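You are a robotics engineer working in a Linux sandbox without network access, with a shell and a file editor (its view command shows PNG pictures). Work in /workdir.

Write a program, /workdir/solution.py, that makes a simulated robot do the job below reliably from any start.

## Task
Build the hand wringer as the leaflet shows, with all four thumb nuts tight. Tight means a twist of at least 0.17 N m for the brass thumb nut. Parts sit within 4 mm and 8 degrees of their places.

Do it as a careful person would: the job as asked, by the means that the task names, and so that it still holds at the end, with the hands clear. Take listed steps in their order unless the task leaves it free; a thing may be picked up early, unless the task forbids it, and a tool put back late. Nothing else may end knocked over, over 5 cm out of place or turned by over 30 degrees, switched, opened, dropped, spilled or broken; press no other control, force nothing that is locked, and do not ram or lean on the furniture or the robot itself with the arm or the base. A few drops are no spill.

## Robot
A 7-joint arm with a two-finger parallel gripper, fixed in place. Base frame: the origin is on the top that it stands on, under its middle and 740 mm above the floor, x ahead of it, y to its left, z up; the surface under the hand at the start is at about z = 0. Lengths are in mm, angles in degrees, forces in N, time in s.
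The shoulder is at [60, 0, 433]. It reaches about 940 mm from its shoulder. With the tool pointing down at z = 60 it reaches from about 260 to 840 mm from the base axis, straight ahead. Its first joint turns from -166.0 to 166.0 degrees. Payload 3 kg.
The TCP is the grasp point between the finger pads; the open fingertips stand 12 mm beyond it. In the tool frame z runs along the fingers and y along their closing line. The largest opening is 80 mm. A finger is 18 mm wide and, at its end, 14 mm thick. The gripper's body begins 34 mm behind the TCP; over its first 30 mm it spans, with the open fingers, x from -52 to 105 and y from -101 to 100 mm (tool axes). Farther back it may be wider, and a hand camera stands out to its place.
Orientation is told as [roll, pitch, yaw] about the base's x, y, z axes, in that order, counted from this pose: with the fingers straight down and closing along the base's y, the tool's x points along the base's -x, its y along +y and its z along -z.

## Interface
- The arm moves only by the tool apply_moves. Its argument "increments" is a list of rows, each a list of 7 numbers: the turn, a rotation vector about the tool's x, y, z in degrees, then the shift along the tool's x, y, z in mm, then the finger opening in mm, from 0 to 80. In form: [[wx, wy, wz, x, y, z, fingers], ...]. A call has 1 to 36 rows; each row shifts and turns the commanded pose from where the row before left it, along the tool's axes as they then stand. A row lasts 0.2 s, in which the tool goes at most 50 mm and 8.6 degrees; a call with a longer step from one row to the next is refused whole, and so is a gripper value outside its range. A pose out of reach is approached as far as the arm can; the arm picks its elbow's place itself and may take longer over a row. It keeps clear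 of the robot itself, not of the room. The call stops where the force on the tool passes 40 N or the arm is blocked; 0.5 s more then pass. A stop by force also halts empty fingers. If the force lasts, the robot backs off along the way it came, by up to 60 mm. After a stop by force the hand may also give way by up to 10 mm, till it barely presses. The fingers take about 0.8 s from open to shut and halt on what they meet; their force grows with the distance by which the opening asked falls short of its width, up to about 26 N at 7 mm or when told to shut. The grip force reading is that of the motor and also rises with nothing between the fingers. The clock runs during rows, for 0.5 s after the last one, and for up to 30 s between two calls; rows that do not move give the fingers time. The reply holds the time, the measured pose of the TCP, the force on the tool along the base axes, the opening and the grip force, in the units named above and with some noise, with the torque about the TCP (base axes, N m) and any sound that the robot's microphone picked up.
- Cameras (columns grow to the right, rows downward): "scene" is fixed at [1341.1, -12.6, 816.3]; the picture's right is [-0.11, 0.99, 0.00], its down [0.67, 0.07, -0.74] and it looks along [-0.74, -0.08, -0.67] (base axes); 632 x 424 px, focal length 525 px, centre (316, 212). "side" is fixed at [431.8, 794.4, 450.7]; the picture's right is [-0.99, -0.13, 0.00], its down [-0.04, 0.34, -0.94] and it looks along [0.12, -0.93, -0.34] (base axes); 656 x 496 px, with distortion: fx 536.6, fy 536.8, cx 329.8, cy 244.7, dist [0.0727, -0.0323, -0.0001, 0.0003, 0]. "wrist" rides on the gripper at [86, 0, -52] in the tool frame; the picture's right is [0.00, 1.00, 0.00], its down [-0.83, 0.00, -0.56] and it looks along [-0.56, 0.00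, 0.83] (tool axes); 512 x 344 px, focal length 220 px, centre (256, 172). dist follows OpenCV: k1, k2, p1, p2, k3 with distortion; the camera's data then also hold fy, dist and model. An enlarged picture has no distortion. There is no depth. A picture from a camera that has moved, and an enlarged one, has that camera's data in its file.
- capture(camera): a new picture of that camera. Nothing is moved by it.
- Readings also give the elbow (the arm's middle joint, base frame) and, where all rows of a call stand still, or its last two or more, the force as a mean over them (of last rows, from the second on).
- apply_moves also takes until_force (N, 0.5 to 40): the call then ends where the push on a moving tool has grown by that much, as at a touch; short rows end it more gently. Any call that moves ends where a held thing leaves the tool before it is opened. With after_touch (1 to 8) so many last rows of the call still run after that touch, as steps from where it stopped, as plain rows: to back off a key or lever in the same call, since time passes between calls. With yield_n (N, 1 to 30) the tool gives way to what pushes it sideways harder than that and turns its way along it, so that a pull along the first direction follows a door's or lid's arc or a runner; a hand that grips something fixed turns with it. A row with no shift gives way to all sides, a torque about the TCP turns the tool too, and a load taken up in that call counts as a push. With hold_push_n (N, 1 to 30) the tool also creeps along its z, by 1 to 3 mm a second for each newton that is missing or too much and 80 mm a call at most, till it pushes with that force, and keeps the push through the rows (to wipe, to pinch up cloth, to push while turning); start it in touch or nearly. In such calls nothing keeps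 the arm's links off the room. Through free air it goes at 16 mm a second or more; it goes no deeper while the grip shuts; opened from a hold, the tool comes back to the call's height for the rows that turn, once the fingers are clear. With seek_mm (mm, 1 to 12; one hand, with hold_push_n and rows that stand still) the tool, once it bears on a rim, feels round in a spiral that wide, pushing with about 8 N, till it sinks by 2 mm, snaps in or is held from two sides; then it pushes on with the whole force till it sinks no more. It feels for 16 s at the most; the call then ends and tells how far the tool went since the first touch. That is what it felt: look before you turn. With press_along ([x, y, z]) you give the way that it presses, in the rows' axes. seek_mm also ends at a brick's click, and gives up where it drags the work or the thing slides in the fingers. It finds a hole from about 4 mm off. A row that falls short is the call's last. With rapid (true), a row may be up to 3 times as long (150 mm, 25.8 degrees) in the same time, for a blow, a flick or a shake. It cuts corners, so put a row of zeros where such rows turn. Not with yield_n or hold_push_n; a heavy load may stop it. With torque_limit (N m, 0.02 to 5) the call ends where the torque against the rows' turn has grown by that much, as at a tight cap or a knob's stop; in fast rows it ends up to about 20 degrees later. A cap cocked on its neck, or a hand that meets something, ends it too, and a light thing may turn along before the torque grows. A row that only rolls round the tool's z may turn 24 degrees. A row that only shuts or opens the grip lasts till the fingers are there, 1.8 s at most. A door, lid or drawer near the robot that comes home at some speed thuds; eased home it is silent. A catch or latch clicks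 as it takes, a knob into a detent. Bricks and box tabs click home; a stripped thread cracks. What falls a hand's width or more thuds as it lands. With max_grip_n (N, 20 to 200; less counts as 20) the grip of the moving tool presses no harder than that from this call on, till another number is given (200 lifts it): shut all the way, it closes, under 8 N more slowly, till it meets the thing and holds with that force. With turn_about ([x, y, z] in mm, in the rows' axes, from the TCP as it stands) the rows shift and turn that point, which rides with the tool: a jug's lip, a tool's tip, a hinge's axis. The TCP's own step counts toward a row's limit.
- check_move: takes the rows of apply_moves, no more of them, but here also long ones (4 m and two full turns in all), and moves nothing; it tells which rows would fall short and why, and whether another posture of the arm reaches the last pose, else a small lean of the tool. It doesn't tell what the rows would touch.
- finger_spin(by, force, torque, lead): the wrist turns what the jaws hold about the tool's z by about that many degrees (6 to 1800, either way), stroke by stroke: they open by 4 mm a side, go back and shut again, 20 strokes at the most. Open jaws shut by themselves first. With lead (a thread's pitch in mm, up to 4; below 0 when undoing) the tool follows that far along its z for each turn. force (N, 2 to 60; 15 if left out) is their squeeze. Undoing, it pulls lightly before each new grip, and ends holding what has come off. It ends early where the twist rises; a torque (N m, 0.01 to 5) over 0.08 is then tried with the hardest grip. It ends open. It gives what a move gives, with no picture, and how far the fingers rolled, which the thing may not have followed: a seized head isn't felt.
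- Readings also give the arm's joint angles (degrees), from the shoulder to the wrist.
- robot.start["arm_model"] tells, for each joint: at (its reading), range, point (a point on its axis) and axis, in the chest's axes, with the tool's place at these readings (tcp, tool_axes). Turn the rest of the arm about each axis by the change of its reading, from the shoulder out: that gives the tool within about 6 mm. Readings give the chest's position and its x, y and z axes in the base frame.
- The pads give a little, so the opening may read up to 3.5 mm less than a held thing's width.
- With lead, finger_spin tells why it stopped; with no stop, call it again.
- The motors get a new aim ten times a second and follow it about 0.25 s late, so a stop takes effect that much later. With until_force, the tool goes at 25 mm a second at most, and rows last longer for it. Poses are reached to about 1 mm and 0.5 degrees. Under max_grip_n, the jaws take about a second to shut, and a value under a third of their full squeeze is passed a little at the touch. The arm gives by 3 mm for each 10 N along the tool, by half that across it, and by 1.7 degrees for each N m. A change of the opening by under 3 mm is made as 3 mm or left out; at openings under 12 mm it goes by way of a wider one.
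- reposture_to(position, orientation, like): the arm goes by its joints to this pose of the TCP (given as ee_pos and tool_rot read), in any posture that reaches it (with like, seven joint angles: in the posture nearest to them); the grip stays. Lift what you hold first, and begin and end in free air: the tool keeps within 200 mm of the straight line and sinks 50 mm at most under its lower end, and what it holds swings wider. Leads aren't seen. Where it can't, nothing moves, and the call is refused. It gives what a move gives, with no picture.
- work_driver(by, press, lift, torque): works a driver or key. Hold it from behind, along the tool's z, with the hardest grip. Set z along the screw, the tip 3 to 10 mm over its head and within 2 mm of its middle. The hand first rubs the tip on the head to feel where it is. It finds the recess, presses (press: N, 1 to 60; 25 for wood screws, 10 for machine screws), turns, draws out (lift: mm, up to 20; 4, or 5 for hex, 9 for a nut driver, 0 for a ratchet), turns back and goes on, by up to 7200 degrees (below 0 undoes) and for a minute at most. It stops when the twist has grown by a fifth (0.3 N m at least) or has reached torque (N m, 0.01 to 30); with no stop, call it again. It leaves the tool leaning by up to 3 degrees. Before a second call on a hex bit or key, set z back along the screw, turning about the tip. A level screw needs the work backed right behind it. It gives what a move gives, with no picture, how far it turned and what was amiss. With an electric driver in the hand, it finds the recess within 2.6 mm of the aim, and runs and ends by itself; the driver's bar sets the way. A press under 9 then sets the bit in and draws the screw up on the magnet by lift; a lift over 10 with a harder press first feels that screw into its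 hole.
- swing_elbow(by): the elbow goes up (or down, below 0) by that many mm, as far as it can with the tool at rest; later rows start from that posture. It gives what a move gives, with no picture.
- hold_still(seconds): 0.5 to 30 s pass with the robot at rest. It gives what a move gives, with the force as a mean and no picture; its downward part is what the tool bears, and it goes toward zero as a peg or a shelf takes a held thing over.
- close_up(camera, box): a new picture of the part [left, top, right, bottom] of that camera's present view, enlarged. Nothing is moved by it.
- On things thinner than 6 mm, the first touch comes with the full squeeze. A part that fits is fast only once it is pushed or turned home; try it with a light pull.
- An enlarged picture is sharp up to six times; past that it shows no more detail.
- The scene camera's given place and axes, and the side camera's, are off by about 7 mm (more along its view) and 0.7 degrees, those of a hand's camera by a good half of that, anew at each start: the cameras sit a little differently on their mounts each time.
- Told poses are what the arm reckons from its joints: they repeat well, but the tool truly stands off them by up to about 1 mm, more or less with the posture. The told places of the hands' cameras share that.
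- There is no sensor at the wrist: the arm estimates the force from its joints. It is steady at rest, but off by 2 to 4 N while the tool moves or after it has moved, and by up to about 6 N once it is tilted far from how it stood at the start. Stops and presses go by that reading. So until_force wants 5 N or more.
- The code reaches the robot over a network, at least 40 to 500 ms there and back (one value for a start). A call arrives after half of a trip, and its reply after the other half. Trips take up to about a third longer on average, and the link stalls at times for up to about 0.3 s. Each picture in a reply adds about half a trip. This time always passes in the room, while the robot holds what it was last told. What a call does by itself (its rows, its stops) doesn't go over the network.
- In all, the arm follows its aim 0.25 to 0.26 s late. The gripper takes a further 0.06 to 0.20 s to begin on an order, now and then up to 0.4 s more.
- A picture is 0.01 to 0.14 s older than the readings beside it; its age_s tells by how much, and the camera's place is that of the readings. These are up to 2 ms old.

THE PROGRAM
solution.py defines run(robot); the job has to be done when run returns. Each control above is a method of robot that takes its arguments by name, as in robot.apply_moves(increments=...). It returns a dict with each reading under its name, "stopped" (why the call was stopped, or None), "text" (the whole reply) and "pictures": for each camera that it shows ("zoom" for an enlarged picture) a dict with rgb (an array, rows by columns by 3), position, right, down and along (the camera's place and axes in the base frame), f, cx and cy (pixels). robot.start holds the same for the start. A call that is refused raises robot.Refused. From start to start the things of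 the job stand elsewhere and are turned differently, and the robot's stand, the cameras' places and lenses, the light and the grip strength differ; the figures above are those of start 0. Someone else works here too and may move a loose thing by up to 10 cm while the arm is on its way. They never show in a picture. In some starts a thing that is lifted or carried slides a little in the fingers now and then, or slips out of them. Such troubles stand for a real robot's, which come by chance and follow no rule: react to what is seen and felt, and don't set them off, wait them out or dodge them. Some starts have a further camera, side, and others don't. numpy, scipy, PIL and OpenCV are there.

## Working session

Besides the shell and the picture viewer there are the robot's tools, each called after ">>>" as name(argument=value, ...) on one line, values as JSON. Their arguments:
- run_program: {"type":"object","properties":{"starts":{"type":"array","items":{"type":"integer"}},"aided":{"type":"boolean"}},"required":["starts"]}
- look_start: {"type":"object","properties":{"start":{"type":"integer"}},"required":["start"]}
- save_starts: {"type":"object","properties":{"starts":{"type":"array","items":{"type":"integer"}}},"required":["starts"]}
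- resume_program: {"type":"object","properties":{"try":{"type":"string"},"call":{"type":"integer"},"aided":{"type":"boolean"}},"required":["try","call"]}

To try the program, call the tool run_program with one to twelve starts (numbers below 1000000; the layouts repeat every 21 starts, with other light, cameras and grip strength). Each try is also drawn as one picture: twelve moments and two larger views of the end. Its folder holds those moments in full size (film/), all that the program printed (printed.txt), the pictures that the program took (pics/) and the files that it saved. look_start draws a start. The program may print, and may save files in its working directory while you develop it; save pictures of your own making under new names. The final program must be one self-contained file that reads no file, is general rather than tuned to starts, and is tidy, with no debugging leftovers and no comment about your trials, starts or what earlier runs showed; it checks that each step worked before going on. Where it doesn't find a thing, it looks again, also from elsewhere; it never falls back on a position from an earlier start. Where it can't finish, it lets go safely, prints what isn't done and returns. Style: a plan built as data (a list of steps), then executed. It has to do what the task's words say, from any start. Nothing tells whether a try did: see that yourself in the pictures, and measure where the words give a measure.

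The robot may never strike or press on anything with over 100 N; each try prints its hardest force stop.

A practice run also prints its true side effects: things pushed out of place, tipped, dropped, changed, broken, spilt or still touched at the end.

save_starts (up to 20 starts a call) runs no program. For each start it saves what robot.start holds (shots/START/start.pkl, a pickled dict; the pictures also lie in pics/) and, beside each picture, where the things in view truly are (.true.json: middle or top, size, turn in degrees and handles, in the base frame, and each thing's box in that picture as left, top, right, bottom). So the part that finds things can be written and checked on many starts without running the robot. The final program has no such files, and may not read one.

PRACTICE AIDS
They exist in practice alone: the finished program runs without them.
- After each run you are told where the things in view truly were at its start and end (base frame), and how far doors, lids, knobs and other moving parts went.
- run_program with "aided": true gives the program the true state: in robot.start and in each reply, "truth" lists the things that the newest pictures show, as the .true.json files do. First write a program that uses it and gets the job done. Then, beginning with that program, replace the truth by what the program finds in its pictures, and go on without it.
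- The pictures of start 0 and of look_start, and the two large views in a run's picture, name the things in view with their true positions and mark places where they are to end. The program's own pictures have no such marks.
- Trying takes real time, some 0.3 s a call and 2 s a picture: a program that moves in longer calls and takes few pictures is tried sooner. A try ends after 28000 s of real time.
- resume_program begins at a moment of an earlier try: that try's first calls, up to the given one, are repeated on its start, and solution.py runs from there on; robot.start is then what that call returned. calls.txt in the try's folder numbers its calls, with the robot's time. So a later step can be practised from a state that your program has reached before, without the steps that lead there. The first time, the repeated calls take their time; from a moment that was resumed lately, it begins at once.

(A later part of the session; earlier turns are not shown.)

>>> run_program(starts=[1,2,3,4,5,6], aided=true)

```text
start 1: the program ran to its end; ended at 321 s after 190 calls; force stops 0; side effects: none; picture: runs/028_start1/film.png
truly, at the start (base frame, mm): wringer frame middle [524.0, 206.0, 75.0], turned 178.0 degrees; drip tray middle [133.0, 321.0, 7.0], turned -83.0 degrees; crank roller middle [839.0, 275.0, 40.0], turned -94.0 degrees; top roller middle [769.0, 309.0, 40.0], turned -94.0 degrees; lower block middle [372.0, 423.0, 7.0], turned 178.0 degrees; upper block middle [311.0, 328.0, 11.0], turned 160.0 degrees; rubber buffer middle [199.0, 303.0, 8.0], turned 154.0 degrees; cheek yoke middle [250.0, 257.0, 5.0], turned -93.0 degrees; feed board middle [580.0, 412.0, 5.0], turned -179.0 degrees; lower block middle [312.0, 385.0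, 7.0], turned 156.0 degrees; upper block middle [262.0, 323.0, 11.0], turned -171.0 degrees; rubber buffer middle [223.0, 345.0, 8.0], turned 177.0 degrees; cheek yoke middle [335.0, 193.0, 5.0], turned -91.0 degrees; feed board middle [602.0, 336.0, 5.0], turned -178.0 degrees; brass thumb nut middle [374.0, 57.0, 7.0], turned 180.0 degrees; brass thumb nut middle [228.0, 173.0, 7.0], turned 168.0 degrees
truly, at the end (base frame, mm): wringer frame middle [524.0, 206.0, 75.0], turned 178.0 degrees; drip tray middle [135.0, 321.0, 7.0], turned -83.0 degrees; crank roller middle [839.0, 275.0, 40.0], turned -94.0 degrees; top roller middle [769.0, 309.0, 40.0], turned -94.0 degrees; lower block middle [372.0, 423.0, 7.0], turned 178.0 degrees; upper block middle [311.0, 328.0, 11.0], turned 160.0 degrees; rubber buffer middle [199.0, 303.0, 8.0], turned 154.0 degrees; cheek yoke middle [250.0, 257.0, 5.0], turned -93.0 degrees; feed board middle [580.0, 412.0, 5.0], turned -179.0 degrees; lower block middle [312.0, 385.0, 7.0], turned 156.0 degrees; upper block middle [262.0, 323.0, 11.0], turned -171.0 degrees; rubber buffer middle [223.0, 345.0, 8.0], turned 177.0 degrees; cheek yoke middle [335.0, 193.0, 5.0], turned -91.0 degrees; feed board middle [602.0, 336.0, 5.0], turned -178.0 degrees; brass thumb nut middle [374.0, 57.0, 7.0], turned 180.0 degrees; brass thumb nut middle [228.0, 173.0, 7.0], turned 168.0 degrees
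[1 s] Setback: the arm was stopped: stopped in row 4: the arm was blocked (forearm on something outside); the commanded pose is now the measured one.
[67 s0] Setback: the drip tray has slipped out of the jaws.
[95 s0] Setback: the frame is not to be seen.
[109 s0] Setback: the frame is not to be seen.
[139 s0] Setback: the frame is not to be seen.
[153 s0] Setback: the frame is not to be seen.
[183 s0] Setback: the frame is not to be seen.
[183 s0] GAVE UP
[190 s0] calls 190 real 353

start 2: the program ran to its end; ended at 243 s after 168 calls; force stops 0; side effects: none; picture: runs/028_start2/film.png
truly, at the start (base frame, mm): wringer frame middle [476.0, 167.0, 75.0], turned -173.0 degrees; drip tray middle [76.0, 277.0, 7.0], turned -106.0 degrees; crank roller middle [789.0, 153.0, 40.0], turned -75.0 degrees; top roller middle [712.0, 162.0, 40.0], turned -75.0 degrees; lower block middle [343.0, 387.0, 7.0], turned -158.0 degrees; upper block middle [286.0, 319.0, 11.0], turned -161.0 degrees; rubber buffer middle [272.0, 391.0, 8.0], turned 178.0 degrees; cheek yoke middle [267.0, 217.0, 5.0], turned -80.0 degrees; feed board middle [521.0, 372.0, 5.0], turned -172.0 degrees; lower block middle [219.0, 388.0, 7.0], turned 175.0 degrees; upper block middle [229.0, 295.0, 11.0], turned -156.0 degrees; rubber buffer middle [176.0, 351.0, 8.0], turned 177.0 degrees; cheek yoke middle [222.0, 156.0, 5.0], turned -102.0 degrees; feed board middle [550.0, 299.0, 5.0], turned 180.0 degrees; brass thumb nut middle [290.0, 75.0, 7.0], turned -165.0 degrees; brass thumb nut middle [191.0, 213.0, 7.0], turned 165.0 degrees
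truly, at the end (base frame, mm): wringer frame middle [476.0, 167.0, 75.0], turned -173.0 degrees; drip tray middle [524.0, 375.0, 17.0], turned -81.0 degrees; crank roller middle [789.0, 153.0, 40.0], turned -75.0 degrees; top roller middle [712.0, 162.0, 40.0], turned -75.0 degrees; lower block middle [343.0, 387.0, 7.0], turned -158.0 degrees; upper block middle [286.0, 319.0, 11.0], turned -161.0 degrees; rubber buffer middle [272.0, 391.0, 8.0], turned 178.0 degrees; cheek yoke middle [267.0, 217.0, 5.0], turned -80.0 degrees; feed board middle [521.0, 371.0, 5.0], turned -172.0 degrees; lower block middle [219.0, 388.0, 7.0], turned 175.0 degrees; upper block middle [229.0, 295.0, 11.0], turned -156.0 degrees; rubber buffer middle [176.0, 351.0, 8.0], turned 177.0 degrees; cheek yoke middle [222.0, 156.0, 5.0], turned -102.0 degrees; feed board middle [550.0, 299.0, 5.0], turned -180.0 degrees; brass thumb nut middle [290.0, 75.0, 7.0], turned -165.0 degrees; brass thumb nut middle [191.0, 213.0, 7.0], turned 165.0 degrees
[98 s0] Setback: something is in the way of the jaws at the drip tray.
[112 s0] Setback: the drip tray doesn't sit in the jaws as it should.
[121 s0] Setback: the drip tray doesn't sit in the jaws as it should.
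[152 s0] Setback: the frame is not to be seen.
[156 s0] Setback: the drip tray doesn't sit in the jaws as it should.
[167 s0] Setback: the drip tray has to be taken another way.
[167 s0] GAVE UP
[168 s0] calls 168 real 287

start 3: the program ran to its end; ended at 340 s after 176 calls; force stops 2, the hardest at 40 N; side effects: none; picture: runs/028_start3/film.png
truly, at the start (base frame, mm): wringer frame middle [472.0, 164.0, 75.0], turned 176.0 degrees; drip tray middle [98.0, 281.0, 7.0], turned -79.0 degrees; crank roller middle [798.0, 149.0, 40.0], turned -79.0 degrees; top roller middle [722.0, 163.0, 40.0], turned -79.0 degrees; lower block middle [309.0, 334.0, 7.0], turned -169.0 degrees; upper block middle [305.0, 261.0, 11.0], turned -169.0 degrees; rubber buffer middle [190.0, 383.0, 8.0], turned 180.0 degrees; cheek yoke middle [221.0, 210.0, 5.0], turned -89.0 degrees; feed board middle [559.0, 384.0, 5.0], turned -178.0 degrees; lower block middle [248.0, 353.0, 7.0], turned -161.0 degrees; upper block middle [220.0, 294.0, 11.0], turned 157.0 degrees; rubber buffer middle [173.0, 273.0, 8.0], turned -180.0 degrees; cheek yoke middle [216.0, 152.0, 5.0], turned -81.0 degrees; feed board middle [568.0, 309.0, 5.0], turned 170.0 degrees; brass thumb nut middle [298.0, 173.0, 7.0], turned 157.0 degrees; brass thumb nut middle [271.0, 58.0, 7.0], turned -170.0 degrees
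truly, at the end (base frame, mm): wringer frame middle [472.0, 164.0, 75.0], turned 176.0 degrees; drip tray middle [569.0, 307.0, 17.0], turned -10.0 degrees; crank roller middle [798.0, 149.0, 40.0], turned -79.0 degrees; top roller middle [722.0, 163.0, 40.0], turned -79.0 degrees; lower block middle [309.0, 334.0, 7.0], turned -169.0 degrees; upper block middle [305.0, 261.0, 11.0], turned -169.0 degrees; rubber buffer middle [190.0, 383.0, 8.0], turned 180.0 degrees; cheek yoke middle [221.0, 210.0, 5.0], turned -89.0 degrees; feed board middle [559.0, 384.0, 5.0], turned -178.0 degrees; lower block middle [248.0, 353.0, 7.0], turned -161.0 degrees; upper block middle [220.0, 294.0, 11.0], turned 157.0 degrees; rubber buffer middle [173.0, 273.0, 8.0], turned -180.0 degrees; cheek yoke middle [216.0, 152.0, 5.0], turned -81.0 degrees; feed board middle [568.0, 308.0, 5.0], turned 170.0 degrees; brass thumb nut middle [298.0, 173.0, 7.0], turned 157.0 degrees; brass thumb nut middle [271.0, 58.0, 7.0], turned -170.0 degrees
[101 s0] Setback: the drip tray doesn't go into its seat.
[117 s0] Setback: the drip tray doesn't go into its seat.
[139 s0] Setback: the drip tray doesn't sit in the jaws as it should.
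[143 s0] Setback: the drip tray doesn't sit in the jaws as it should.
[163 s0] Setback: the drip tray doesn't sit in the jaws as it should.
[167 s0] Setback: the drip tray doesn't sit in the jaws as it should.
[167 s0] GAVE UP
[176 s0] calls 176 real 396

start 4: the program ran to its end; ended at 198 s after 155 calls; force stops 0; side effects: none; picture: runs/028_start4/film.png
truly, at the start (base frame, mm): wringer frame middle [496.0, -270.0, 75.0], turned 142.0 degrees; drip tray middle [214.0, 83.0, 7.0], turned -133.0 degrees; crank roller middle [706.0, -459.0, 40.0], turned -143.0 degrees; top roller middle [686.0, -384.0, 40.0], turned -143.0 degrees; lower block middle [476.0, 58.0, 7.0], turned 111.0 degrees; upper block middle [415.0, 21.0, 11.0], turned 120.0 degrees; rubber buffer middle [339.0, 130.0, 8.0], turned 148.0 degrees; cheek yoke middle [363.0, -40.0, 5.0], turned -138.0 degrees; feed board middle [687.0, -143.0, 5.0], turned 134.0 degrees; lower block middle [291.0, 55.0, 7.0], turned 142.0 degrees; upper block middle [392.0, 92.0, 11.0], turned 141.0 degrees; rubber buffer middle [316.0, 8.0, 8.0], turned 147.0 degrees; cheek yoke middle [306.0, -62.0, 5.0], turned -167.0 degrees; feed board middle [603.0, -183.0, 5.0], turned 131.0 degrees; brass thumb nut middle [279.0, -144.0, 7.0], turned 112.0 degrees; brass thumb nut middle [258.0, -202.0, 7.0], turned 106.0 degrees
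truly, at the end (base frame, mm): wringer frame middle [496.0, -270.0, 75.0], turned 142.0 degrees; drip tray middle [499.0, -272.0, 20.0], turned -39.0 degrees; crank roller middle [706.0, -459.0, 40.0], turned -143.0 degrees; top roller middle [686.0, -384.0, 40.0], turned -143.0 degrees; lower block middle [476.0, 58.0, 7.0], turned 111.0 degrees; upper block middle [415.0, 21.0, 11.0], turned 120.0 degrees; rubber buffer middle [339.0, 130.0, 8.0], turned 148.0 degrees; cheek yoke middle [363.0, -40.0, 5.0], turned -138.0 degrees; feed board middle [688.0, -143.0, 5.0], turned 134.0 degrees; lower block middle [291.0, 55.0, 7.0], turned 142.0 degrees; upper block middle [392.0, 92.0, 11.0], turned 141.0 degrees; rubber buffer middle [316.0, 8.0, 8.0], turned 147.0 degrees; cheek yoke middle [306.0, -62.0, 5.0], turned -167.0 degrees; feed board middle [603.0, -183.0, 5.0], turned 131.0 degrees; brass thumb nut middle [279.0, -144.0, 7.0], turned 112.0 degrees; brass thumb nut middle [258.0, -202.0, 7.0], turned 106.0 degrees
[72 s0] Setback: the drip tray has to be taken another way.
[77 s0] Setback: the drip tray has to be taken another way.
[115 s0] Setback: the drip tray stands 5 mm and 1 degrees off its seat.
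[128 s0] Setback: the drip tray stands 5 mm and 1 degrees off its seat.
[141 s0] Setback: the drip tray stands 4 mm and 1 degrees off its seat.
[154 s0] Setback: the drip tray stands 5 mm and 1 degrees off its seat.
[154 s0] GAVE UP
[155 s0] calls 155 real 210

start 5: the program ran to its end; ended at 247 s after 173 calls; force stops 0; side effects: none; picture: runs/028_start5/film.png
truly, at the start (base frame, mm): wringer frame middle [530.0, -250.0, 75.0], turned 122.0 degrees; drip tray middle [244.0, 76.0, 7.0], turned -115.0 degrees; crank roller middle [807.0, -414.0, 40.0], turned -133.0 degrees; top roller middle [774.0, -344.0, 40.0], turned -133.0 degrees; lower block middle [584.0, 26.0, 7.0], turned 126.0 degrees; upper block middle [536.0, 38.0, 11.0], turned 136.0 degrees; rubber buffer middle [471.0, -3.0, 8.0], turned 161.0 degrees; cheek yoke middle [394.0, -5.0, 5.0], turned -133.0 degrees; feed board middle [743.0, -162.0, 5.0], turned 131.0 degrees; lower block middle [514.0, 95.0, 7.0], turned 128.0 degrees; upper block middle [459.0, -60.0, 11.0], turned 143.0 degrees; rubber buffer middle [452.0, 41.0, 8.0], turned 105.0 degrees; cheek yoke middle [347.0, -35.0, 5.0], turned -106.0 degrees; feed board middle [700.0, -210.0, 5.0], turned 134.0 degrees; brass thumb nut middle [348.0, -136.0, 7.0], turned 170.0 degrees; brass thumb nut middle [267.0, -85.0, 7.0], turned 141.0 degrees
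truly, at the end (base frame, mm): wringer frame middle [530.0, -250.0, 75.0], turned 122.0 degrees; drip tray middle [532.0, -254.0, 20.0], turned -59.0 degrees; crank roller middle [807.0, -414.0, 40.0], turned -133.0 degrees; top roller middle [774.0, -344.0, 40.0], turned -133.0 degrees; lower block middle [584.0, 26.0, 7.0], turned 126.0 degrees; upper block middle [536.0, 38.0, 11.0], turned 136.0 degrees; rubber buffer middle [471.0, -3.0, 8.0], turned 161.0 degrees; cheek yoke middle [394.0, -5.0, 5.0], turned -133.0 degrees; feed board middle [744.0, -161.0, 5.0], turned 130.0 degrees; lower block middle [514.0, 95.0, 7.0], turned 128.0 degrees; upper block middle [459.0, -60.0, 11.0], turned 143.0 degrees; rubber buffer middle [452.0, 41.0, 8.0], turned 105.0 degrees; cheek yoke middle [347.0, -35.0, 5.0], turned -106.0 degrees; feed board middle [700.0, -210.0, 5.0], turned 134.0 degrees; brass thumb nut middle [348.0, -136.0, 7.0], turned 170.0 degrees; brass thumb nut middle [267.0, -85.0, 7.0], turned 141.0 degrees
[86 s0] Setback: something is in the way of the jaws at the drip tray.
[91 s0] Setback: the drip tray has to be taken another way.
[96 s0] Setback: the drip tray has to be taken another way.
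[101 s0] Setback: the drip tray has to be taken another way.
[118 s0] Setback: the drip tray has slipped out of the jaws.
[172 s0] Setback: the arm can't get at the drip tray.
[172 s0] GAVE UP
[173 s0] calls 173 real 246

start 6: the program ran to its end; ended at 401 s after 209 calls; force stops 0; side effects: none; picture: runs/028_start6/film.png
truly, at the start (base frame, mm): wringer frame middle [517.0, -85.0, 75.0], turned -179.0 degrees; drip tray middle [180.0, -123.0, 7.0], turned -80.0 degrees; crank roller middle [881.0, -106.0, 40.0], turned -99.0 degrees; top roller middle [815.0, -67.0, 40.0], turned -99.0 degrees; lower block middle [386.0, 32.0, 7.0], turned -163.0 degrees; upper block middle [441.0, 137.0, 11.0], turned 178.0 degrees; rubber buffer middle [181.0, 22.0, 8.0], turned 169.0 degrees; cheek yoke middle [317.0, -29.0, 5.0], turned -61.0 degrees; feed board middle [603.0, 114.0, 5.0], turned 174.0 degrees; lower block middle [335.0, 129.0, 7.0], turned 170.0 degrees; upper block middle [275.0, 94.0, 11.0], turned 175.0 degrees; rubber buffer middle [281.0, 24.0, 8.0], turned 174.0 degrees; cheek yoke middle [295.0, -94.0, 5.0], turned -100.0 degrees; feed board middle [640.0, 41.0, 5.0], turned -174.0 degrees; brass thumb nut middle [345.0, -267.0, 7.0], turned 168.0 degrees; brass thumb nut middle [263.0, -171.0, 7.0], turned 156.0 degrees
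truly, at the end (base frame, mm): wringer frame middle [517.0, -85.0, 75.0], turned -179.0 degrees; drip tray middle [600.0, 108.0, 17.0], turned -9.0 degrees; crank roller middle [881.0, -106.0, 40.0], turned -99.0 degrees; top roller middle [815.0, -67.0, 40.0], turned -99.0 degrees; lower block middle [386.0, 32.0, 7.0], turned -163.0 degrees; upper block middle [441.0, 137.0, 11.0], turned 178.0 degrees; rubber buffer middle [181.0, 22.0, 8.0], turned 169.0 degrees; cheek yoke middle [317.0, -29.0, 5.0], turned -61.0 degrees; feed board middle [603.0, 113.0, 5.0], turned 174.0 degrees; lower block middle [335.0, 129.0, 7.0], turned 170.0 degrees; upper block middle [275.0, 94.0, 11.0], turned 175.0 degrees; rubber buffer middle [281.0, 24.0, 8.0], turned 174.0 degrees; cheek yoke middle [295.0, -94.0, 5.0], turned -100.0 degrees; feed board middle [640.0, 41.0, 5.0], turned -174.0 degrees; brass thumb nut middle [345.0, -267.0, 7.0], turned 168.0 degrees; brass thumb nut middle [263.0, -171.0, 7.0], turned 156.0 degrees
[97 s0] Setback: the frame is not to be seen.
[111 s0] Setback: the frame is not to be seen.
[141 s0] Setback: the frame is not to be seen.
[155 s0] Setback: the frame is not to be seen.
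[185 s0] Setback: the drip tray doesn't go into its seat.
[200 s0] Setback: the drip tray doesn't go into its seat.
[200 s0] GAVE UP
[209 s0] calls 209 real 489
```

```bash
cd /workdir; ls; wc -l src/*.py debug.py; cat mk.sh
```

```text
__pycache__
ba1.py
c1.py
c2.py
dbg.py
debug.py
dev.py
e1.py
e2.py
e3.py
e4.py
e5.py
e6.py
e7.py
e8.py
e9.py
f1.py
f2.py
f3.py
f4.py
f5.py
f6.py
f7.py
f8.py
geo.py
grid.py
kin.py
leaf.pkl
lib0.py
mk.sh
mont.py
pics
runs
shots
showlog.py
solution.py
src
src_bak1
src_bak2
start0
t1.py
t2.py
t3.py
t4.py
t5.py
t6.py
t7.py
t8.py
t9.py
t_v.py
tmp_run.py
tr.py
v
  244 src/10_geometry.py
  237 src/20_parts.py
  223 src/30_vision.py
  254 src/40_arm.py
  242 src/50_eyes.py
  244 src/60_plan.py
  407 src/70_job.py
   87 debug.py
 1938 total
#!/bin/bash
# mk.sh UPTO [try k]
cd /workdir
if [ -n "$2" ]; then R="('$2', $3)"; python3 -c "import pickle;print('resume at call',pickle.load(open('runs/$2/state$3.pkl','rb'))['calls'])"; else R=None; fi
(cat src/*.py; echo; echo "UPTO, RESUME = $1, $R"; cat debug.py) > solution.py
python3 -m py_compile solution.py
```

```bash
cd /workdir; cat src/10_geometry.py src/20_parts.py
```

```text
"""Builds the hand wringer that the leaflet shows.

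Every part is a small model of boxes and rods. The models are fitted to the wrist camera's pictures to
find the parts, on the table and in the jaws, and they keep the arm's moves clear of everything.
"""
import collections
import contextlib
import functools
import itertools
import re
from dataclasses import dataclass
from typing import NamedTuple

import cv2
import numpy as np
from scipy.optimize import least_squares
from scipy.spatial import ConvexHull
from scipy.spatial.transform import Rotation

# ---------------------------------------------------------------- poses (4 x 4, mm and degrees)

X, Y, Z = np.eye(3)
DOWN = np.diag([-1.0, 1.0, -1.0])


def unit(vector):
    return vector / np.linalg.norm(vector)


def spin(vector):
    """The rotation matrix of a rotation vector in degrees."""
    return cv2.Rodrigues(np.radians(np.asarray(vector, float)))[0]


def spin_of(matrix):
    return Rotation.from_matrix(matrix[:3, :3]).as_rotvec(degrees=True)


def pose(at=(0, 0, 0), turn=None):
    T = np.eye(4)
    T[:3, 3] = at
    if turn is not None:
        T[:3, :3] = turn
    return T


def flat(x, y, z=0.0, yaw=0.0):
    return pose((x, y, z), spin(yaw * Z))


def twist(v):
    return pose(v[:3], spin(v[3:6]))


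def inverse(T):
    return pose(-T[:3, :3].T @ T[:3, 3], T[:3, :3].T)


def carry(T, points):
    return np.asarray(points, float) @ T[:3, :3].T + T[:3, 3]


def shifted(T, by):
    return pose(T[:3, 3] + by, T[:3, :3])


def yaw_of(T):
    return np.degrees(np.arctan2(T[1, 0], T[0, 0]))


def levelled(T, z):
    return flat(T[0, 3], T[1, 3], z, yaw_of(T))


def wrap(angle, period=360.0):
    return (angle + period / 2) % period - period / 2


def apart(A, B):
    """The distance and the angle between two poses."""
    return np.linalg.norm(A[:3, 3] - B[:3, 3]), np.linalg.norm(spin_of(inverse(A) @ B))


def between(A, B, share):
    return pose(A[:3, 3] + share * (B[:3, 3] - A[:3, 3]), A[:3, :3] @ spin(share * spin_of(inverse(A) @ B)))


class Shape:
    """A body made of boxes and rods, with the edges that a camera can see on it."""

    def __init__(self, step=1.5):
        self.step = step
        self.boxes, self.rods, self.outlined = [], [], []
        self.points, self.tangents = np.zeros((0, 3)), np.zeros((0, 3))

    def _add(self, points, tangents):
        self.points = np.vstack([self.points, points])
        self.tangents = np.vstack([self.tangents, np.broadcast_to(tangents, points.shape)])

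    def _along(self, a, b):
        length = np.linalg.norm(b - a)
        count = int(np.clip(length / self.step, 1, 10 + length / (4 * self.step)))
        return a + np.outer((np.arange(count) + 0.75) / (count + 0.5), b - a), (b - a) / length

    def line(self, a, b):
        self._add(*self._along(np.array(a, float), np.array(b, float)))

    def rectangle(self, x0, x1, y0, y1, z):
        corners = [(x0, y0, z), (x1, y0, z), (x1, y1, z), (x0, y1, z)]
        for k in range(4):
            self.line(corners[k - 1], corners[k])

    def circle(self, centre, radius, axis=2):
        angle = np.linspace(0, 2 * np.pi, max(16, int(2 * np.pi * radius / self.step)), endpoint=False)
        u, v = np.eye(3)[(axis + 1) % 3], np.eye(3)[(axis + 2) % 3]
        cos, sin = np.cos(angle)[:, None], np.sin(angle)[:, None]
        self._add(np.array(centre) + radius * (cos * u + sin * v), cos * v - sin * u)

    def box(self, xs, ys, zs, top=False, uprights=False):
        self.boxes.append(np.sort([xs, ys, zs], axis=1).T.astype(float))
        if top:
            self.rectangle(*xs, *ys, zs[1])
        if uprights:
            for x in xs:
                for y in ys:
                    self.line((x, y, zs[0]), (x, y, zs[1]))

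    def bar(self, xs, ys, zs, inset, drop):
        """A box whose upper and lower edges are chamfered."""
        (x0, x1), (y0, y1) = sorted(xs), sorted(ys)
        self.box(xs, ys, (zs[0] + drop, zs[1] - drop), top=True, uprights=True)
        self.box((x0 + inset, x1 - inset), (y0 + inset, y1 - inset), zs, top=True)
        self.rectangle(x0, x1, y0, y1, zs[0] + drop)

    def rod(self, start, axis, length, radius, outline=True):
        """A cylinder that runs from start along one of the body's axes."""
        rod = (np.array(start, float) + min(length, 0) * np.eye(3)[axis], axis, abs(length), radius)
        self.rods.append(rod)
        if outline:
            self.outlined.append(rod)

    def skin(self):
        """Points spread over the body's surfaces."""
        def spread(low, high):
            return np.linspace(low, high, int(np.clip((high - low) / 3.5 + 2, 2, 36)))

        points = []
        for low, high in self.boxes:
            grid = np.stack(np.meshgrid(*map(spread, low, high)), -1).reshape(-1, 3)
            points.append(grid[((grid == low) | (grid == high)).any(1)])
        for start, axis, length, radius in self.rods:
            u, v, w = np.roll(np.eye(3), -axis - 1, 0)
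            angle = spread(0, 2 * np.pi * radius)[:, None] / radius
            ring = radius * (np.cos(angle) * u + np.sin(angle) * v)
            points += [start + ring + h * w for h in spread(0, length)]
            points += [start + ring / 2 + h * w for h in (0, length)]
        return np.vstack(points)

    def hull(self):
        """The points at which the body stands out farthest."""
        return self.skin[ConvexHull(self.skin).vertices]

    def core(self):
        """Points inside the body."""
        points = np.random.default_rng(0).uniform(self.corners[0], self.corners[-1], (6000, 3))
        return points[self.distance(points) < -1][:400]

    def corners(self):
        """The corners of the box round the whole body."""
        return np.array(list(itertools.product(*zip(self.skin.min(0), self.skin.max(0)))))

    def edges(self, eye):
        """Edge points and their directions, with the outlines of the rods as seen from eye."""
        points, tangents = [self.points], [self.tangents]
        for start, axis, length, radius in self.outlined:
            e = np.eye(3)[axis]
            u = (eye - start) * (1 - e)
            distance = max(np.linalg.norm(u), 1e-6)
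            cos = min(radius / distance, 1.0)
            for side in (-1, 1):
                a = start + radius / distance * (cos * u + side * np.sqrt(1 - cos * cos) * np.cross(e, u))
                line, tangent = self._along(a, a + length * e)
                points.append(line)
                tangents.append(np.broadcast_to(tangent, line.shape))
        return np.vstack(points), np.vstack(tangents)

    def hides(self, points, eye, slack=0.25):
        """Which of the points this body covers, seen from eye; both in the body's frame."""
        way = eye - points
        way = np.where(np.abs(way) < 1e-9, 1e-9, way)
        hidden = np.zeros(len(points), bool)
        for low, high in self.boxes:
            a, b = (low + slack - points) / way, (high - slack - points) / way
            hidden |= np.maximum(np.minimum(a, b).max(1), 0) < np.minimum(np.maximum(a, b).min(1), 1)
        for start, axis, length, radius in self.rods:
            across = np.arange(3) != axis
            p, w = (points - start)[:, across], way[:, across]
            ww, pw = (w * w).sum(1), (p * w).sum(1)
            square = pw * pw - ww * ((p * p).sum(1) - (radius - slack) ** 2)
            root = np.sqrt(np.maximum(square, 0))
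            a = (start[axis] + slack - points[:, axis]) / way[:, axis]
            b = a + (length - 2 * slack) / way[:, axis]
            enter = np.maximum(np.maximum(np.minimum(a, b), (-pw - root) / ww), 0)
            hidden |= (square > 0) & (enter < np.minimum(np.minimum(np.maximum(a, b), (root - pw) / ww), 1))
        return hidden

    def solids(self):
        """Boxes and rods alike: the order of their axes, their middles, their half sizes and their radii."""
        solids = [((0, 1, 2), (low + high) / 2, (high - low) / 2, 0) for low, high in self.boxes]
        for start, axis, length, radius in self.rods:
            order = np.roll((0, 1, 2), -axis - 1)
            solids.append((order, start[order] + length / 2 * Z, length / 2 * Z, radius))
        order, *sizes = map(np.array, zip(*solids))
        return order.T, *(size.T[..., None].astype(np.float32) for size in sizes)

    def distance(self, points):
        """The signed distance of each point from the body."""
        def join(a, b):
            return np.sqrt(np.maximum(a, 0) ** 2 + np.maximum(b, 0) ** 2) + np.minimum(np.maximum(a, b), 0)

        order, middles, halves, radii = self.solids
        u, v, w = np.abs(points.T.astype(np.float32)[order] - middles) - halves
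        return join(join(u, v) - radii, w).min(0)

    def patches(self):
        """The skin in patches that reach 14 mm from their middles: the middles, and the patch of each point."""
        cells, patch = np.unique(np.round(self.skin / 16), axis=0, return_inverse=True)
        return 16 * cells, patch.ravel()

    def gap(self, other, place, most):
        """How far another body at this place in the body's frame keeps from it, up to most."""
        corners = carry(place, other.corners)
        if (corners.max(0) < self.corners[0] - most).any() or (corners.min(0) > self.corners[-1] + most).any():
            return most
        middles, patch = other.patches
        rough = self.distance(carry(place, middles))
        near = rough - 14 < min(most, rough.min() + 14)
        return self.distance(carry(place, other.skin[near[patch]])).min(initial=most)


# ---------------------------------------------------------------- the parts, the hand and the furniture

SIDES = (-1, 1)
STUD_TOP = 150.0
ROLLER_PITCH = 72.0


def frame_shape():
    s = Shape(2.0)
    s.box((-132, 132), (-75, 75), (0, 8))
    s.box((-130, 130), (-73, 73), (8, 10))
    s.rectangle(-131.7, 131.7, -74.7, 74.7, 8.6)
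    for a in SIDES:
        s.box((a * 105, a * 119), (-12.4, 12.4), (10, 20), top=True)
        s.line((a * 105, -34, 10), (a * 105, 34, 10))
        s.box((-40, 40), (a * 28.5, a * 32.5), (10, 14))
        s.box((a * 92.5, a * 96.5), (-15, 15), (10, 14))
        for b in SIDES:
            s.box((a * 105, a * 119), (b * 12.4, b * 34), (10, 122), top=True, uprights=True)
            s.box((a * 106.7, a * 117.3), (b * 14.1, b * 32.3), (121, 125.2), top=True)
            s.rod((a * 112, b * 25, 125.2), 2, 22.8, 3.0)
            s.rod((a * 112, b * 25, 147), 2, 3, 2.0, outline=False)
            s.circle((a * 112, b * 25, STUD_TOP), 2.0)
            s.rod((a * 70, b * 54, 10), 2, 38, 8.1)
            s.circle((a * 70, b * 54, 48), 8.1)
            s.rod((a * 70, b * 54, 48), 2, 7, 3.5)
            s.rod((a * 70, b * 54, 54), 2, 3, 2.6, outline=False)
            s.circle((a * 70, b * 54, 57), 2.6)
    return s


def tray_shape():
    s = Shape(2.0)
    s.box((-90, 90), (-26, 26), (0, 3))
    for a in SIDES:
        s.box((a * 89, a * 92), (-26, 26), (1.5, 13))
        s.box((-90, 90), (a * 25, a * 28), (1.5, 13))
        for x, y, z in ((91.7, 27.7, 13.3), (89.2, 25.2, 13.6), (91.7, 27.7, 1.0)):
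            s.line((a * x, -21, z), (a * x, 21, z))
            s.line((-85, a * y, z), (85, a * y, z))
    return s


def block_shape(upper):
    s = Shape(1.0)
    s.bar((-7.45, 7.45), (-12, 12), (0, 14), 0.45, 0.7)
    for a in SIDES:
        s.bar((a * 7.45, a * 11.4), (-17, 17), (3, 14) if upper else (0, 11), 0.45, 0.7)
    if upper:
        s.rod((0, 0, 14), 2, 6.5, 2.95)
        s.circle((0, 0, 22), 2.25)
    return s


def roller_shape(crank):
    s = Shape(2.0)
    s.rod((-96, 0, 0), 0, 192, 18)
    for a in SIDES:
        s.circle((a * 96, 0, 0), 18, axis=0)
        for start, end, radius in ((97, 104, 14), (104, 118.5, 12)):
            s.rod((a * start, 0, 0), 0, a * (end - start), radius)
            s.circle((a * end, 0, 0), radius, axis=0)
    if crank:
        s.rod((119, 0, 0), 0, 21, 5)
        s.rod((142, 0, 0), 0, 4, 36)
        s.rod((148, 0, -26), 0, 28, 7, outline=False)
        for x, radius in ((140, 34), (142, 36), (146, 36)):
            s.circle((x, 0, 0), radius, axis=0)
    return s


def ring_shape(radius, height, chamfer, hole, hub=0):
    s = Shape(1.0)
    s.rod((0, 0, hub + chamfer), 2, height - hub - 2 * chamfer, radius)
    s.rod((0, 0, hub), 2, height - hub, radius - chamfer, outline=False)
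    s.rod((0, 0, 0), 2, height, 6.5, outline=False)
    for r, z in ((radius, hub + chamfer), (radius, height - chamfer), (radius - chamfer, height), (hole, height)):
        s.circle((0, 0, z), r)
    return s


def plate_shape(x, y, holes, radius):
    s = Shape(1.5)
    s.box((-x, x), (-y, y), (0.3, 9.9), top=True, uprights=True)
    s.rectangle(-x, x, -y, y, 0.3)
    for a in SIDES:
        s.circle((*(a * np.array(holes)), 10), radius)
    return s


def rack_shape():
    s = Shape()
    s.box((-64, 64), (-8, 8), (0, 12))
    for a in SIDES:
        s.box((a * 64, a * 76), (-62, 62), (0, 22))
        for y in (-62, -17, 10, 55):
            s.box((a * 64, a * 76), (y, y + 7), (22, 35))
    return s


def leaflet_shape():
    """A leaning sheet on a prop; y runs back from its lower edge."""
    s = Shape(5.0)
    corners = [(-210, 0, 2), (210, 0, 2), (210, 151, 263), (-210, 151, 263)]
    for k in range(4):
        s.line(corners[k - 1], corners[k])
    for y in range(0, 150, 10):
        s.box((-210, 210), (y + 10, y + 22), (1.74 * y, 1.74 * y + 17))
    s.box((-210, 210), (163, 165), (0, 260))
    return s


def stand_shape():
    """The robot's own foot and column."""
    s = Shape()
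    s.box((-190, 149), (-130, 216), (66, 101))
    s.box((-100, 132), (-95, 95), (101, 125))
    for x, z, length, radius in ((0, 0, 12, 122), (0, 12, 54, 110), (60, 101, 140, 72), (60, 241, 260, 64)):
        s.rod((x, 0, z), 2, length, radius, outline=False)
    return s


@functools.cache
def hand_shape(opening, whole=True):
    """The gripper in the tool's frame: its fingers alone, or whole with the camera and the wrist."""
    s = Shape()
    for a in SIDES:
        for inner, outer, z0, z1 in ((0, 14, -6, 12), (8, 18, -10, -5), (10, 21, -14, -10), (12, 24, -18, -14),
                                     (14, 26.5, -34, -18)):
            s.box((-9, 9), (a * (opening / 2 + inner), a * (opening / 2 + outer)), (z0, z1))
    if whole:
        for xs, half, zs in (((-19, 19), 101, (-48, -34)), ((-25, 25), 103, (-140, -48)), ((-32, 32), 35, (-100, -62)),
                             ((-53, -31), 17, (-93, -42)), ((24, 80), 8, (-106, -68)),
                             ((74, 106), 16, (-64, -43)), ((78, 118), 16, (-90, -58))):
            s.box(xs, (-half, half), zs)
        s.rod((0, 0, -100), 2, -180, 50, outline=False)
    return s


@dataclass(eq=False)
class Grip:
    """The tool's pose in a part's frame, and the same without its roll about the part's x."""
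    tool: np.ndarray
    upright: np.ndarray
    width: float
    pitch: float
    cost: float


def grips(width, yaws, tips, pitches=(0, 15, -15, 30, 40, 48, 55), shifts=(0,), rolls=(0,), cost=0.0):
    """Ways to hold a part, the first of each choice being the best.

    The finger tips stand at the height tips; pitch raises the camera's side, and shift moves the
    jaws toward that side.
    """
    found = []
    for yaw, pitch, shift, roll in itertools.product(yaws, pitches, shifts, rolls):
        height = tips + 12 * np.cos(np.radians(pitch)) + 9 * abs(np.sin(np.radians(pitch)))
        tool = flat(0, 0, 0, yaw) @ pose((-shift, 0, height), DOWN @ spin(pitch * Y))
        found.append(Grip(twist((0, 0, 0, roll, 0, 0)) @ tool, tool, width, pitch,
                          cost + abs(pitch - pitches[0]) + abs(shift - shifts[0]) + 2 * abs(roll)))
    return found


@dataclass(eq=False)
class Kind:
    """period is the turn after which a part looks the same (0 if round); it lies at the height rest."""
    name: str
    shape: Shape
    colour: tuple = ()
    period: float = 180
    grips: tuple = ()
    rest: float = 0.0

    @property
    def size(self):
        return np.ptp(self.shape.corners, axis=0).max()


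# Colours beside the table's: the ranges of log(red / green), log(green / blue) and log(green).
GREEN = ((-3, -0.15), (0.02, 1), (-3, 0.3))
BLUE = ((-3, -0.2), (-2, -0.12), (-2, 0.5))
RED = ((0.55, 3), (-0.4, 0.4), (-3, 0.5))
BRASS = ((-0.1, 0.55), (0.42, 3), (-2, 2))
BLACK = ((-0.13, 0.13), (-0.15, 0.2), (-4, -0.55))
WOOD = ((0.01, 0.25), (0.13, 0.42), (-0.1, 1))
PALE = ((-0.09, 0.1), (-0.1, 0.26), (0.18, 2))
GLARE = 238  # the red and the green of brass that mirrors a lamp

ALONG, ACROSS, ROUND = (0, 180), (90, -90), range(0, 360, 15)
LEANS = (0, 6, -6, 11, -11)

FRAME = Kind("frame", frame_shape(), GREEN)
RACK = Kind("rack", rack_shape())
LEAFLET = Kind("leaflet", leaflet_shape(), PALE, 360)
STAND = Kind("stand", stand_shape())
TRAY = Kind("drip tray", tray_shape(), PALE, 180, grips(56, ALONG, 4.5, (20, 30, 10, 42), (0, 10, 27, -15, -28, -45, -65)))
LOWER_BLOCK = Kind("lower block", block_shape(False), BRASS, 180,
                   grips(22.8, ACROSS, 2.5) + grips(34, ALONG, 2.5, cost=20))
UPPER_BLOCK = Kind("upper block", block_shape(True), BLACK, 180,
                   grips(22.8, ACROSS, 6.5) + grips(34, ALONG, 4.5, cost=20))
CRANK_ROLLER = Kind("crank roller", roller_shape(True), PALE, 360,
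                    grips(36, (180,), -10, (25, 12, 35), (18, 3, 33), LEANS)
                    + grips(36, (0,), -10, (25, 12, 35), (-18, -3, -33), LEANS), 40)
TOP_ROLLER = Kind("top roller", roller_shape(False), BLUE, 180, grips(36, ALONG, -10, (25, 12, 35), (13, 26, -8, -22), LEANS), 40)
BUFFER = Kind("rubber buffer", ring_shape(9.48, 16, 1.2, 4.46), RED, 0, grips(19, ROUND, 3.5))
YOKE = Kind("yoke", plate_shape(8.85, 35.9, (0, 25), 3.7), GREEN, 180,
            grips(18, ACROSS, 2.5) + grips(18, ACROSS, 2.5, shifts=(24, -24), cost=60) + grips(72, ALONG, 2.5, cost=60))
NUT = Kind("thumb nut", ring_shape(11.8, 14, 0.8, 3.45, hub=4), BRASS, 0, grips(23.5, ROUND, 3.5))
BOARD = Kind("feed board", plate_shape(94.8, 18.85, (70, 0), 4.1), WOOD, 180,
             grips(38, ALONG, 3.5, (0, 15), (0, 15, -15, 35, -35)))
ROLLERS = (CRANK_ROLLER, TOP_ROLLER)
HAULS = grips(36, ALONG, -10, (0, 20, -15, 35), (0, 25, -25, 48, -48, 89, -89), (0, 7, -7, 14, -14))  # on the top roller, to draw the rack


@dataclass(eq=False)
class Thing:
    """A thing at its place; seat is its place on the frame, once it is built in."""
    kind: Kind
    place: np.ndarray
    seat: np.ndarray = None


@dataclass
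class Load:
    """A thing in the jaws, its pose in the tool's frame, and where it lay."""
    thing: Thing
    in_hand: np.ndarray
    grip: Grip = None
    origin: np.ndarray = None
    setbacks: int = 0


class Setback(Exception):
    """A step went otherwise than planned."""
```

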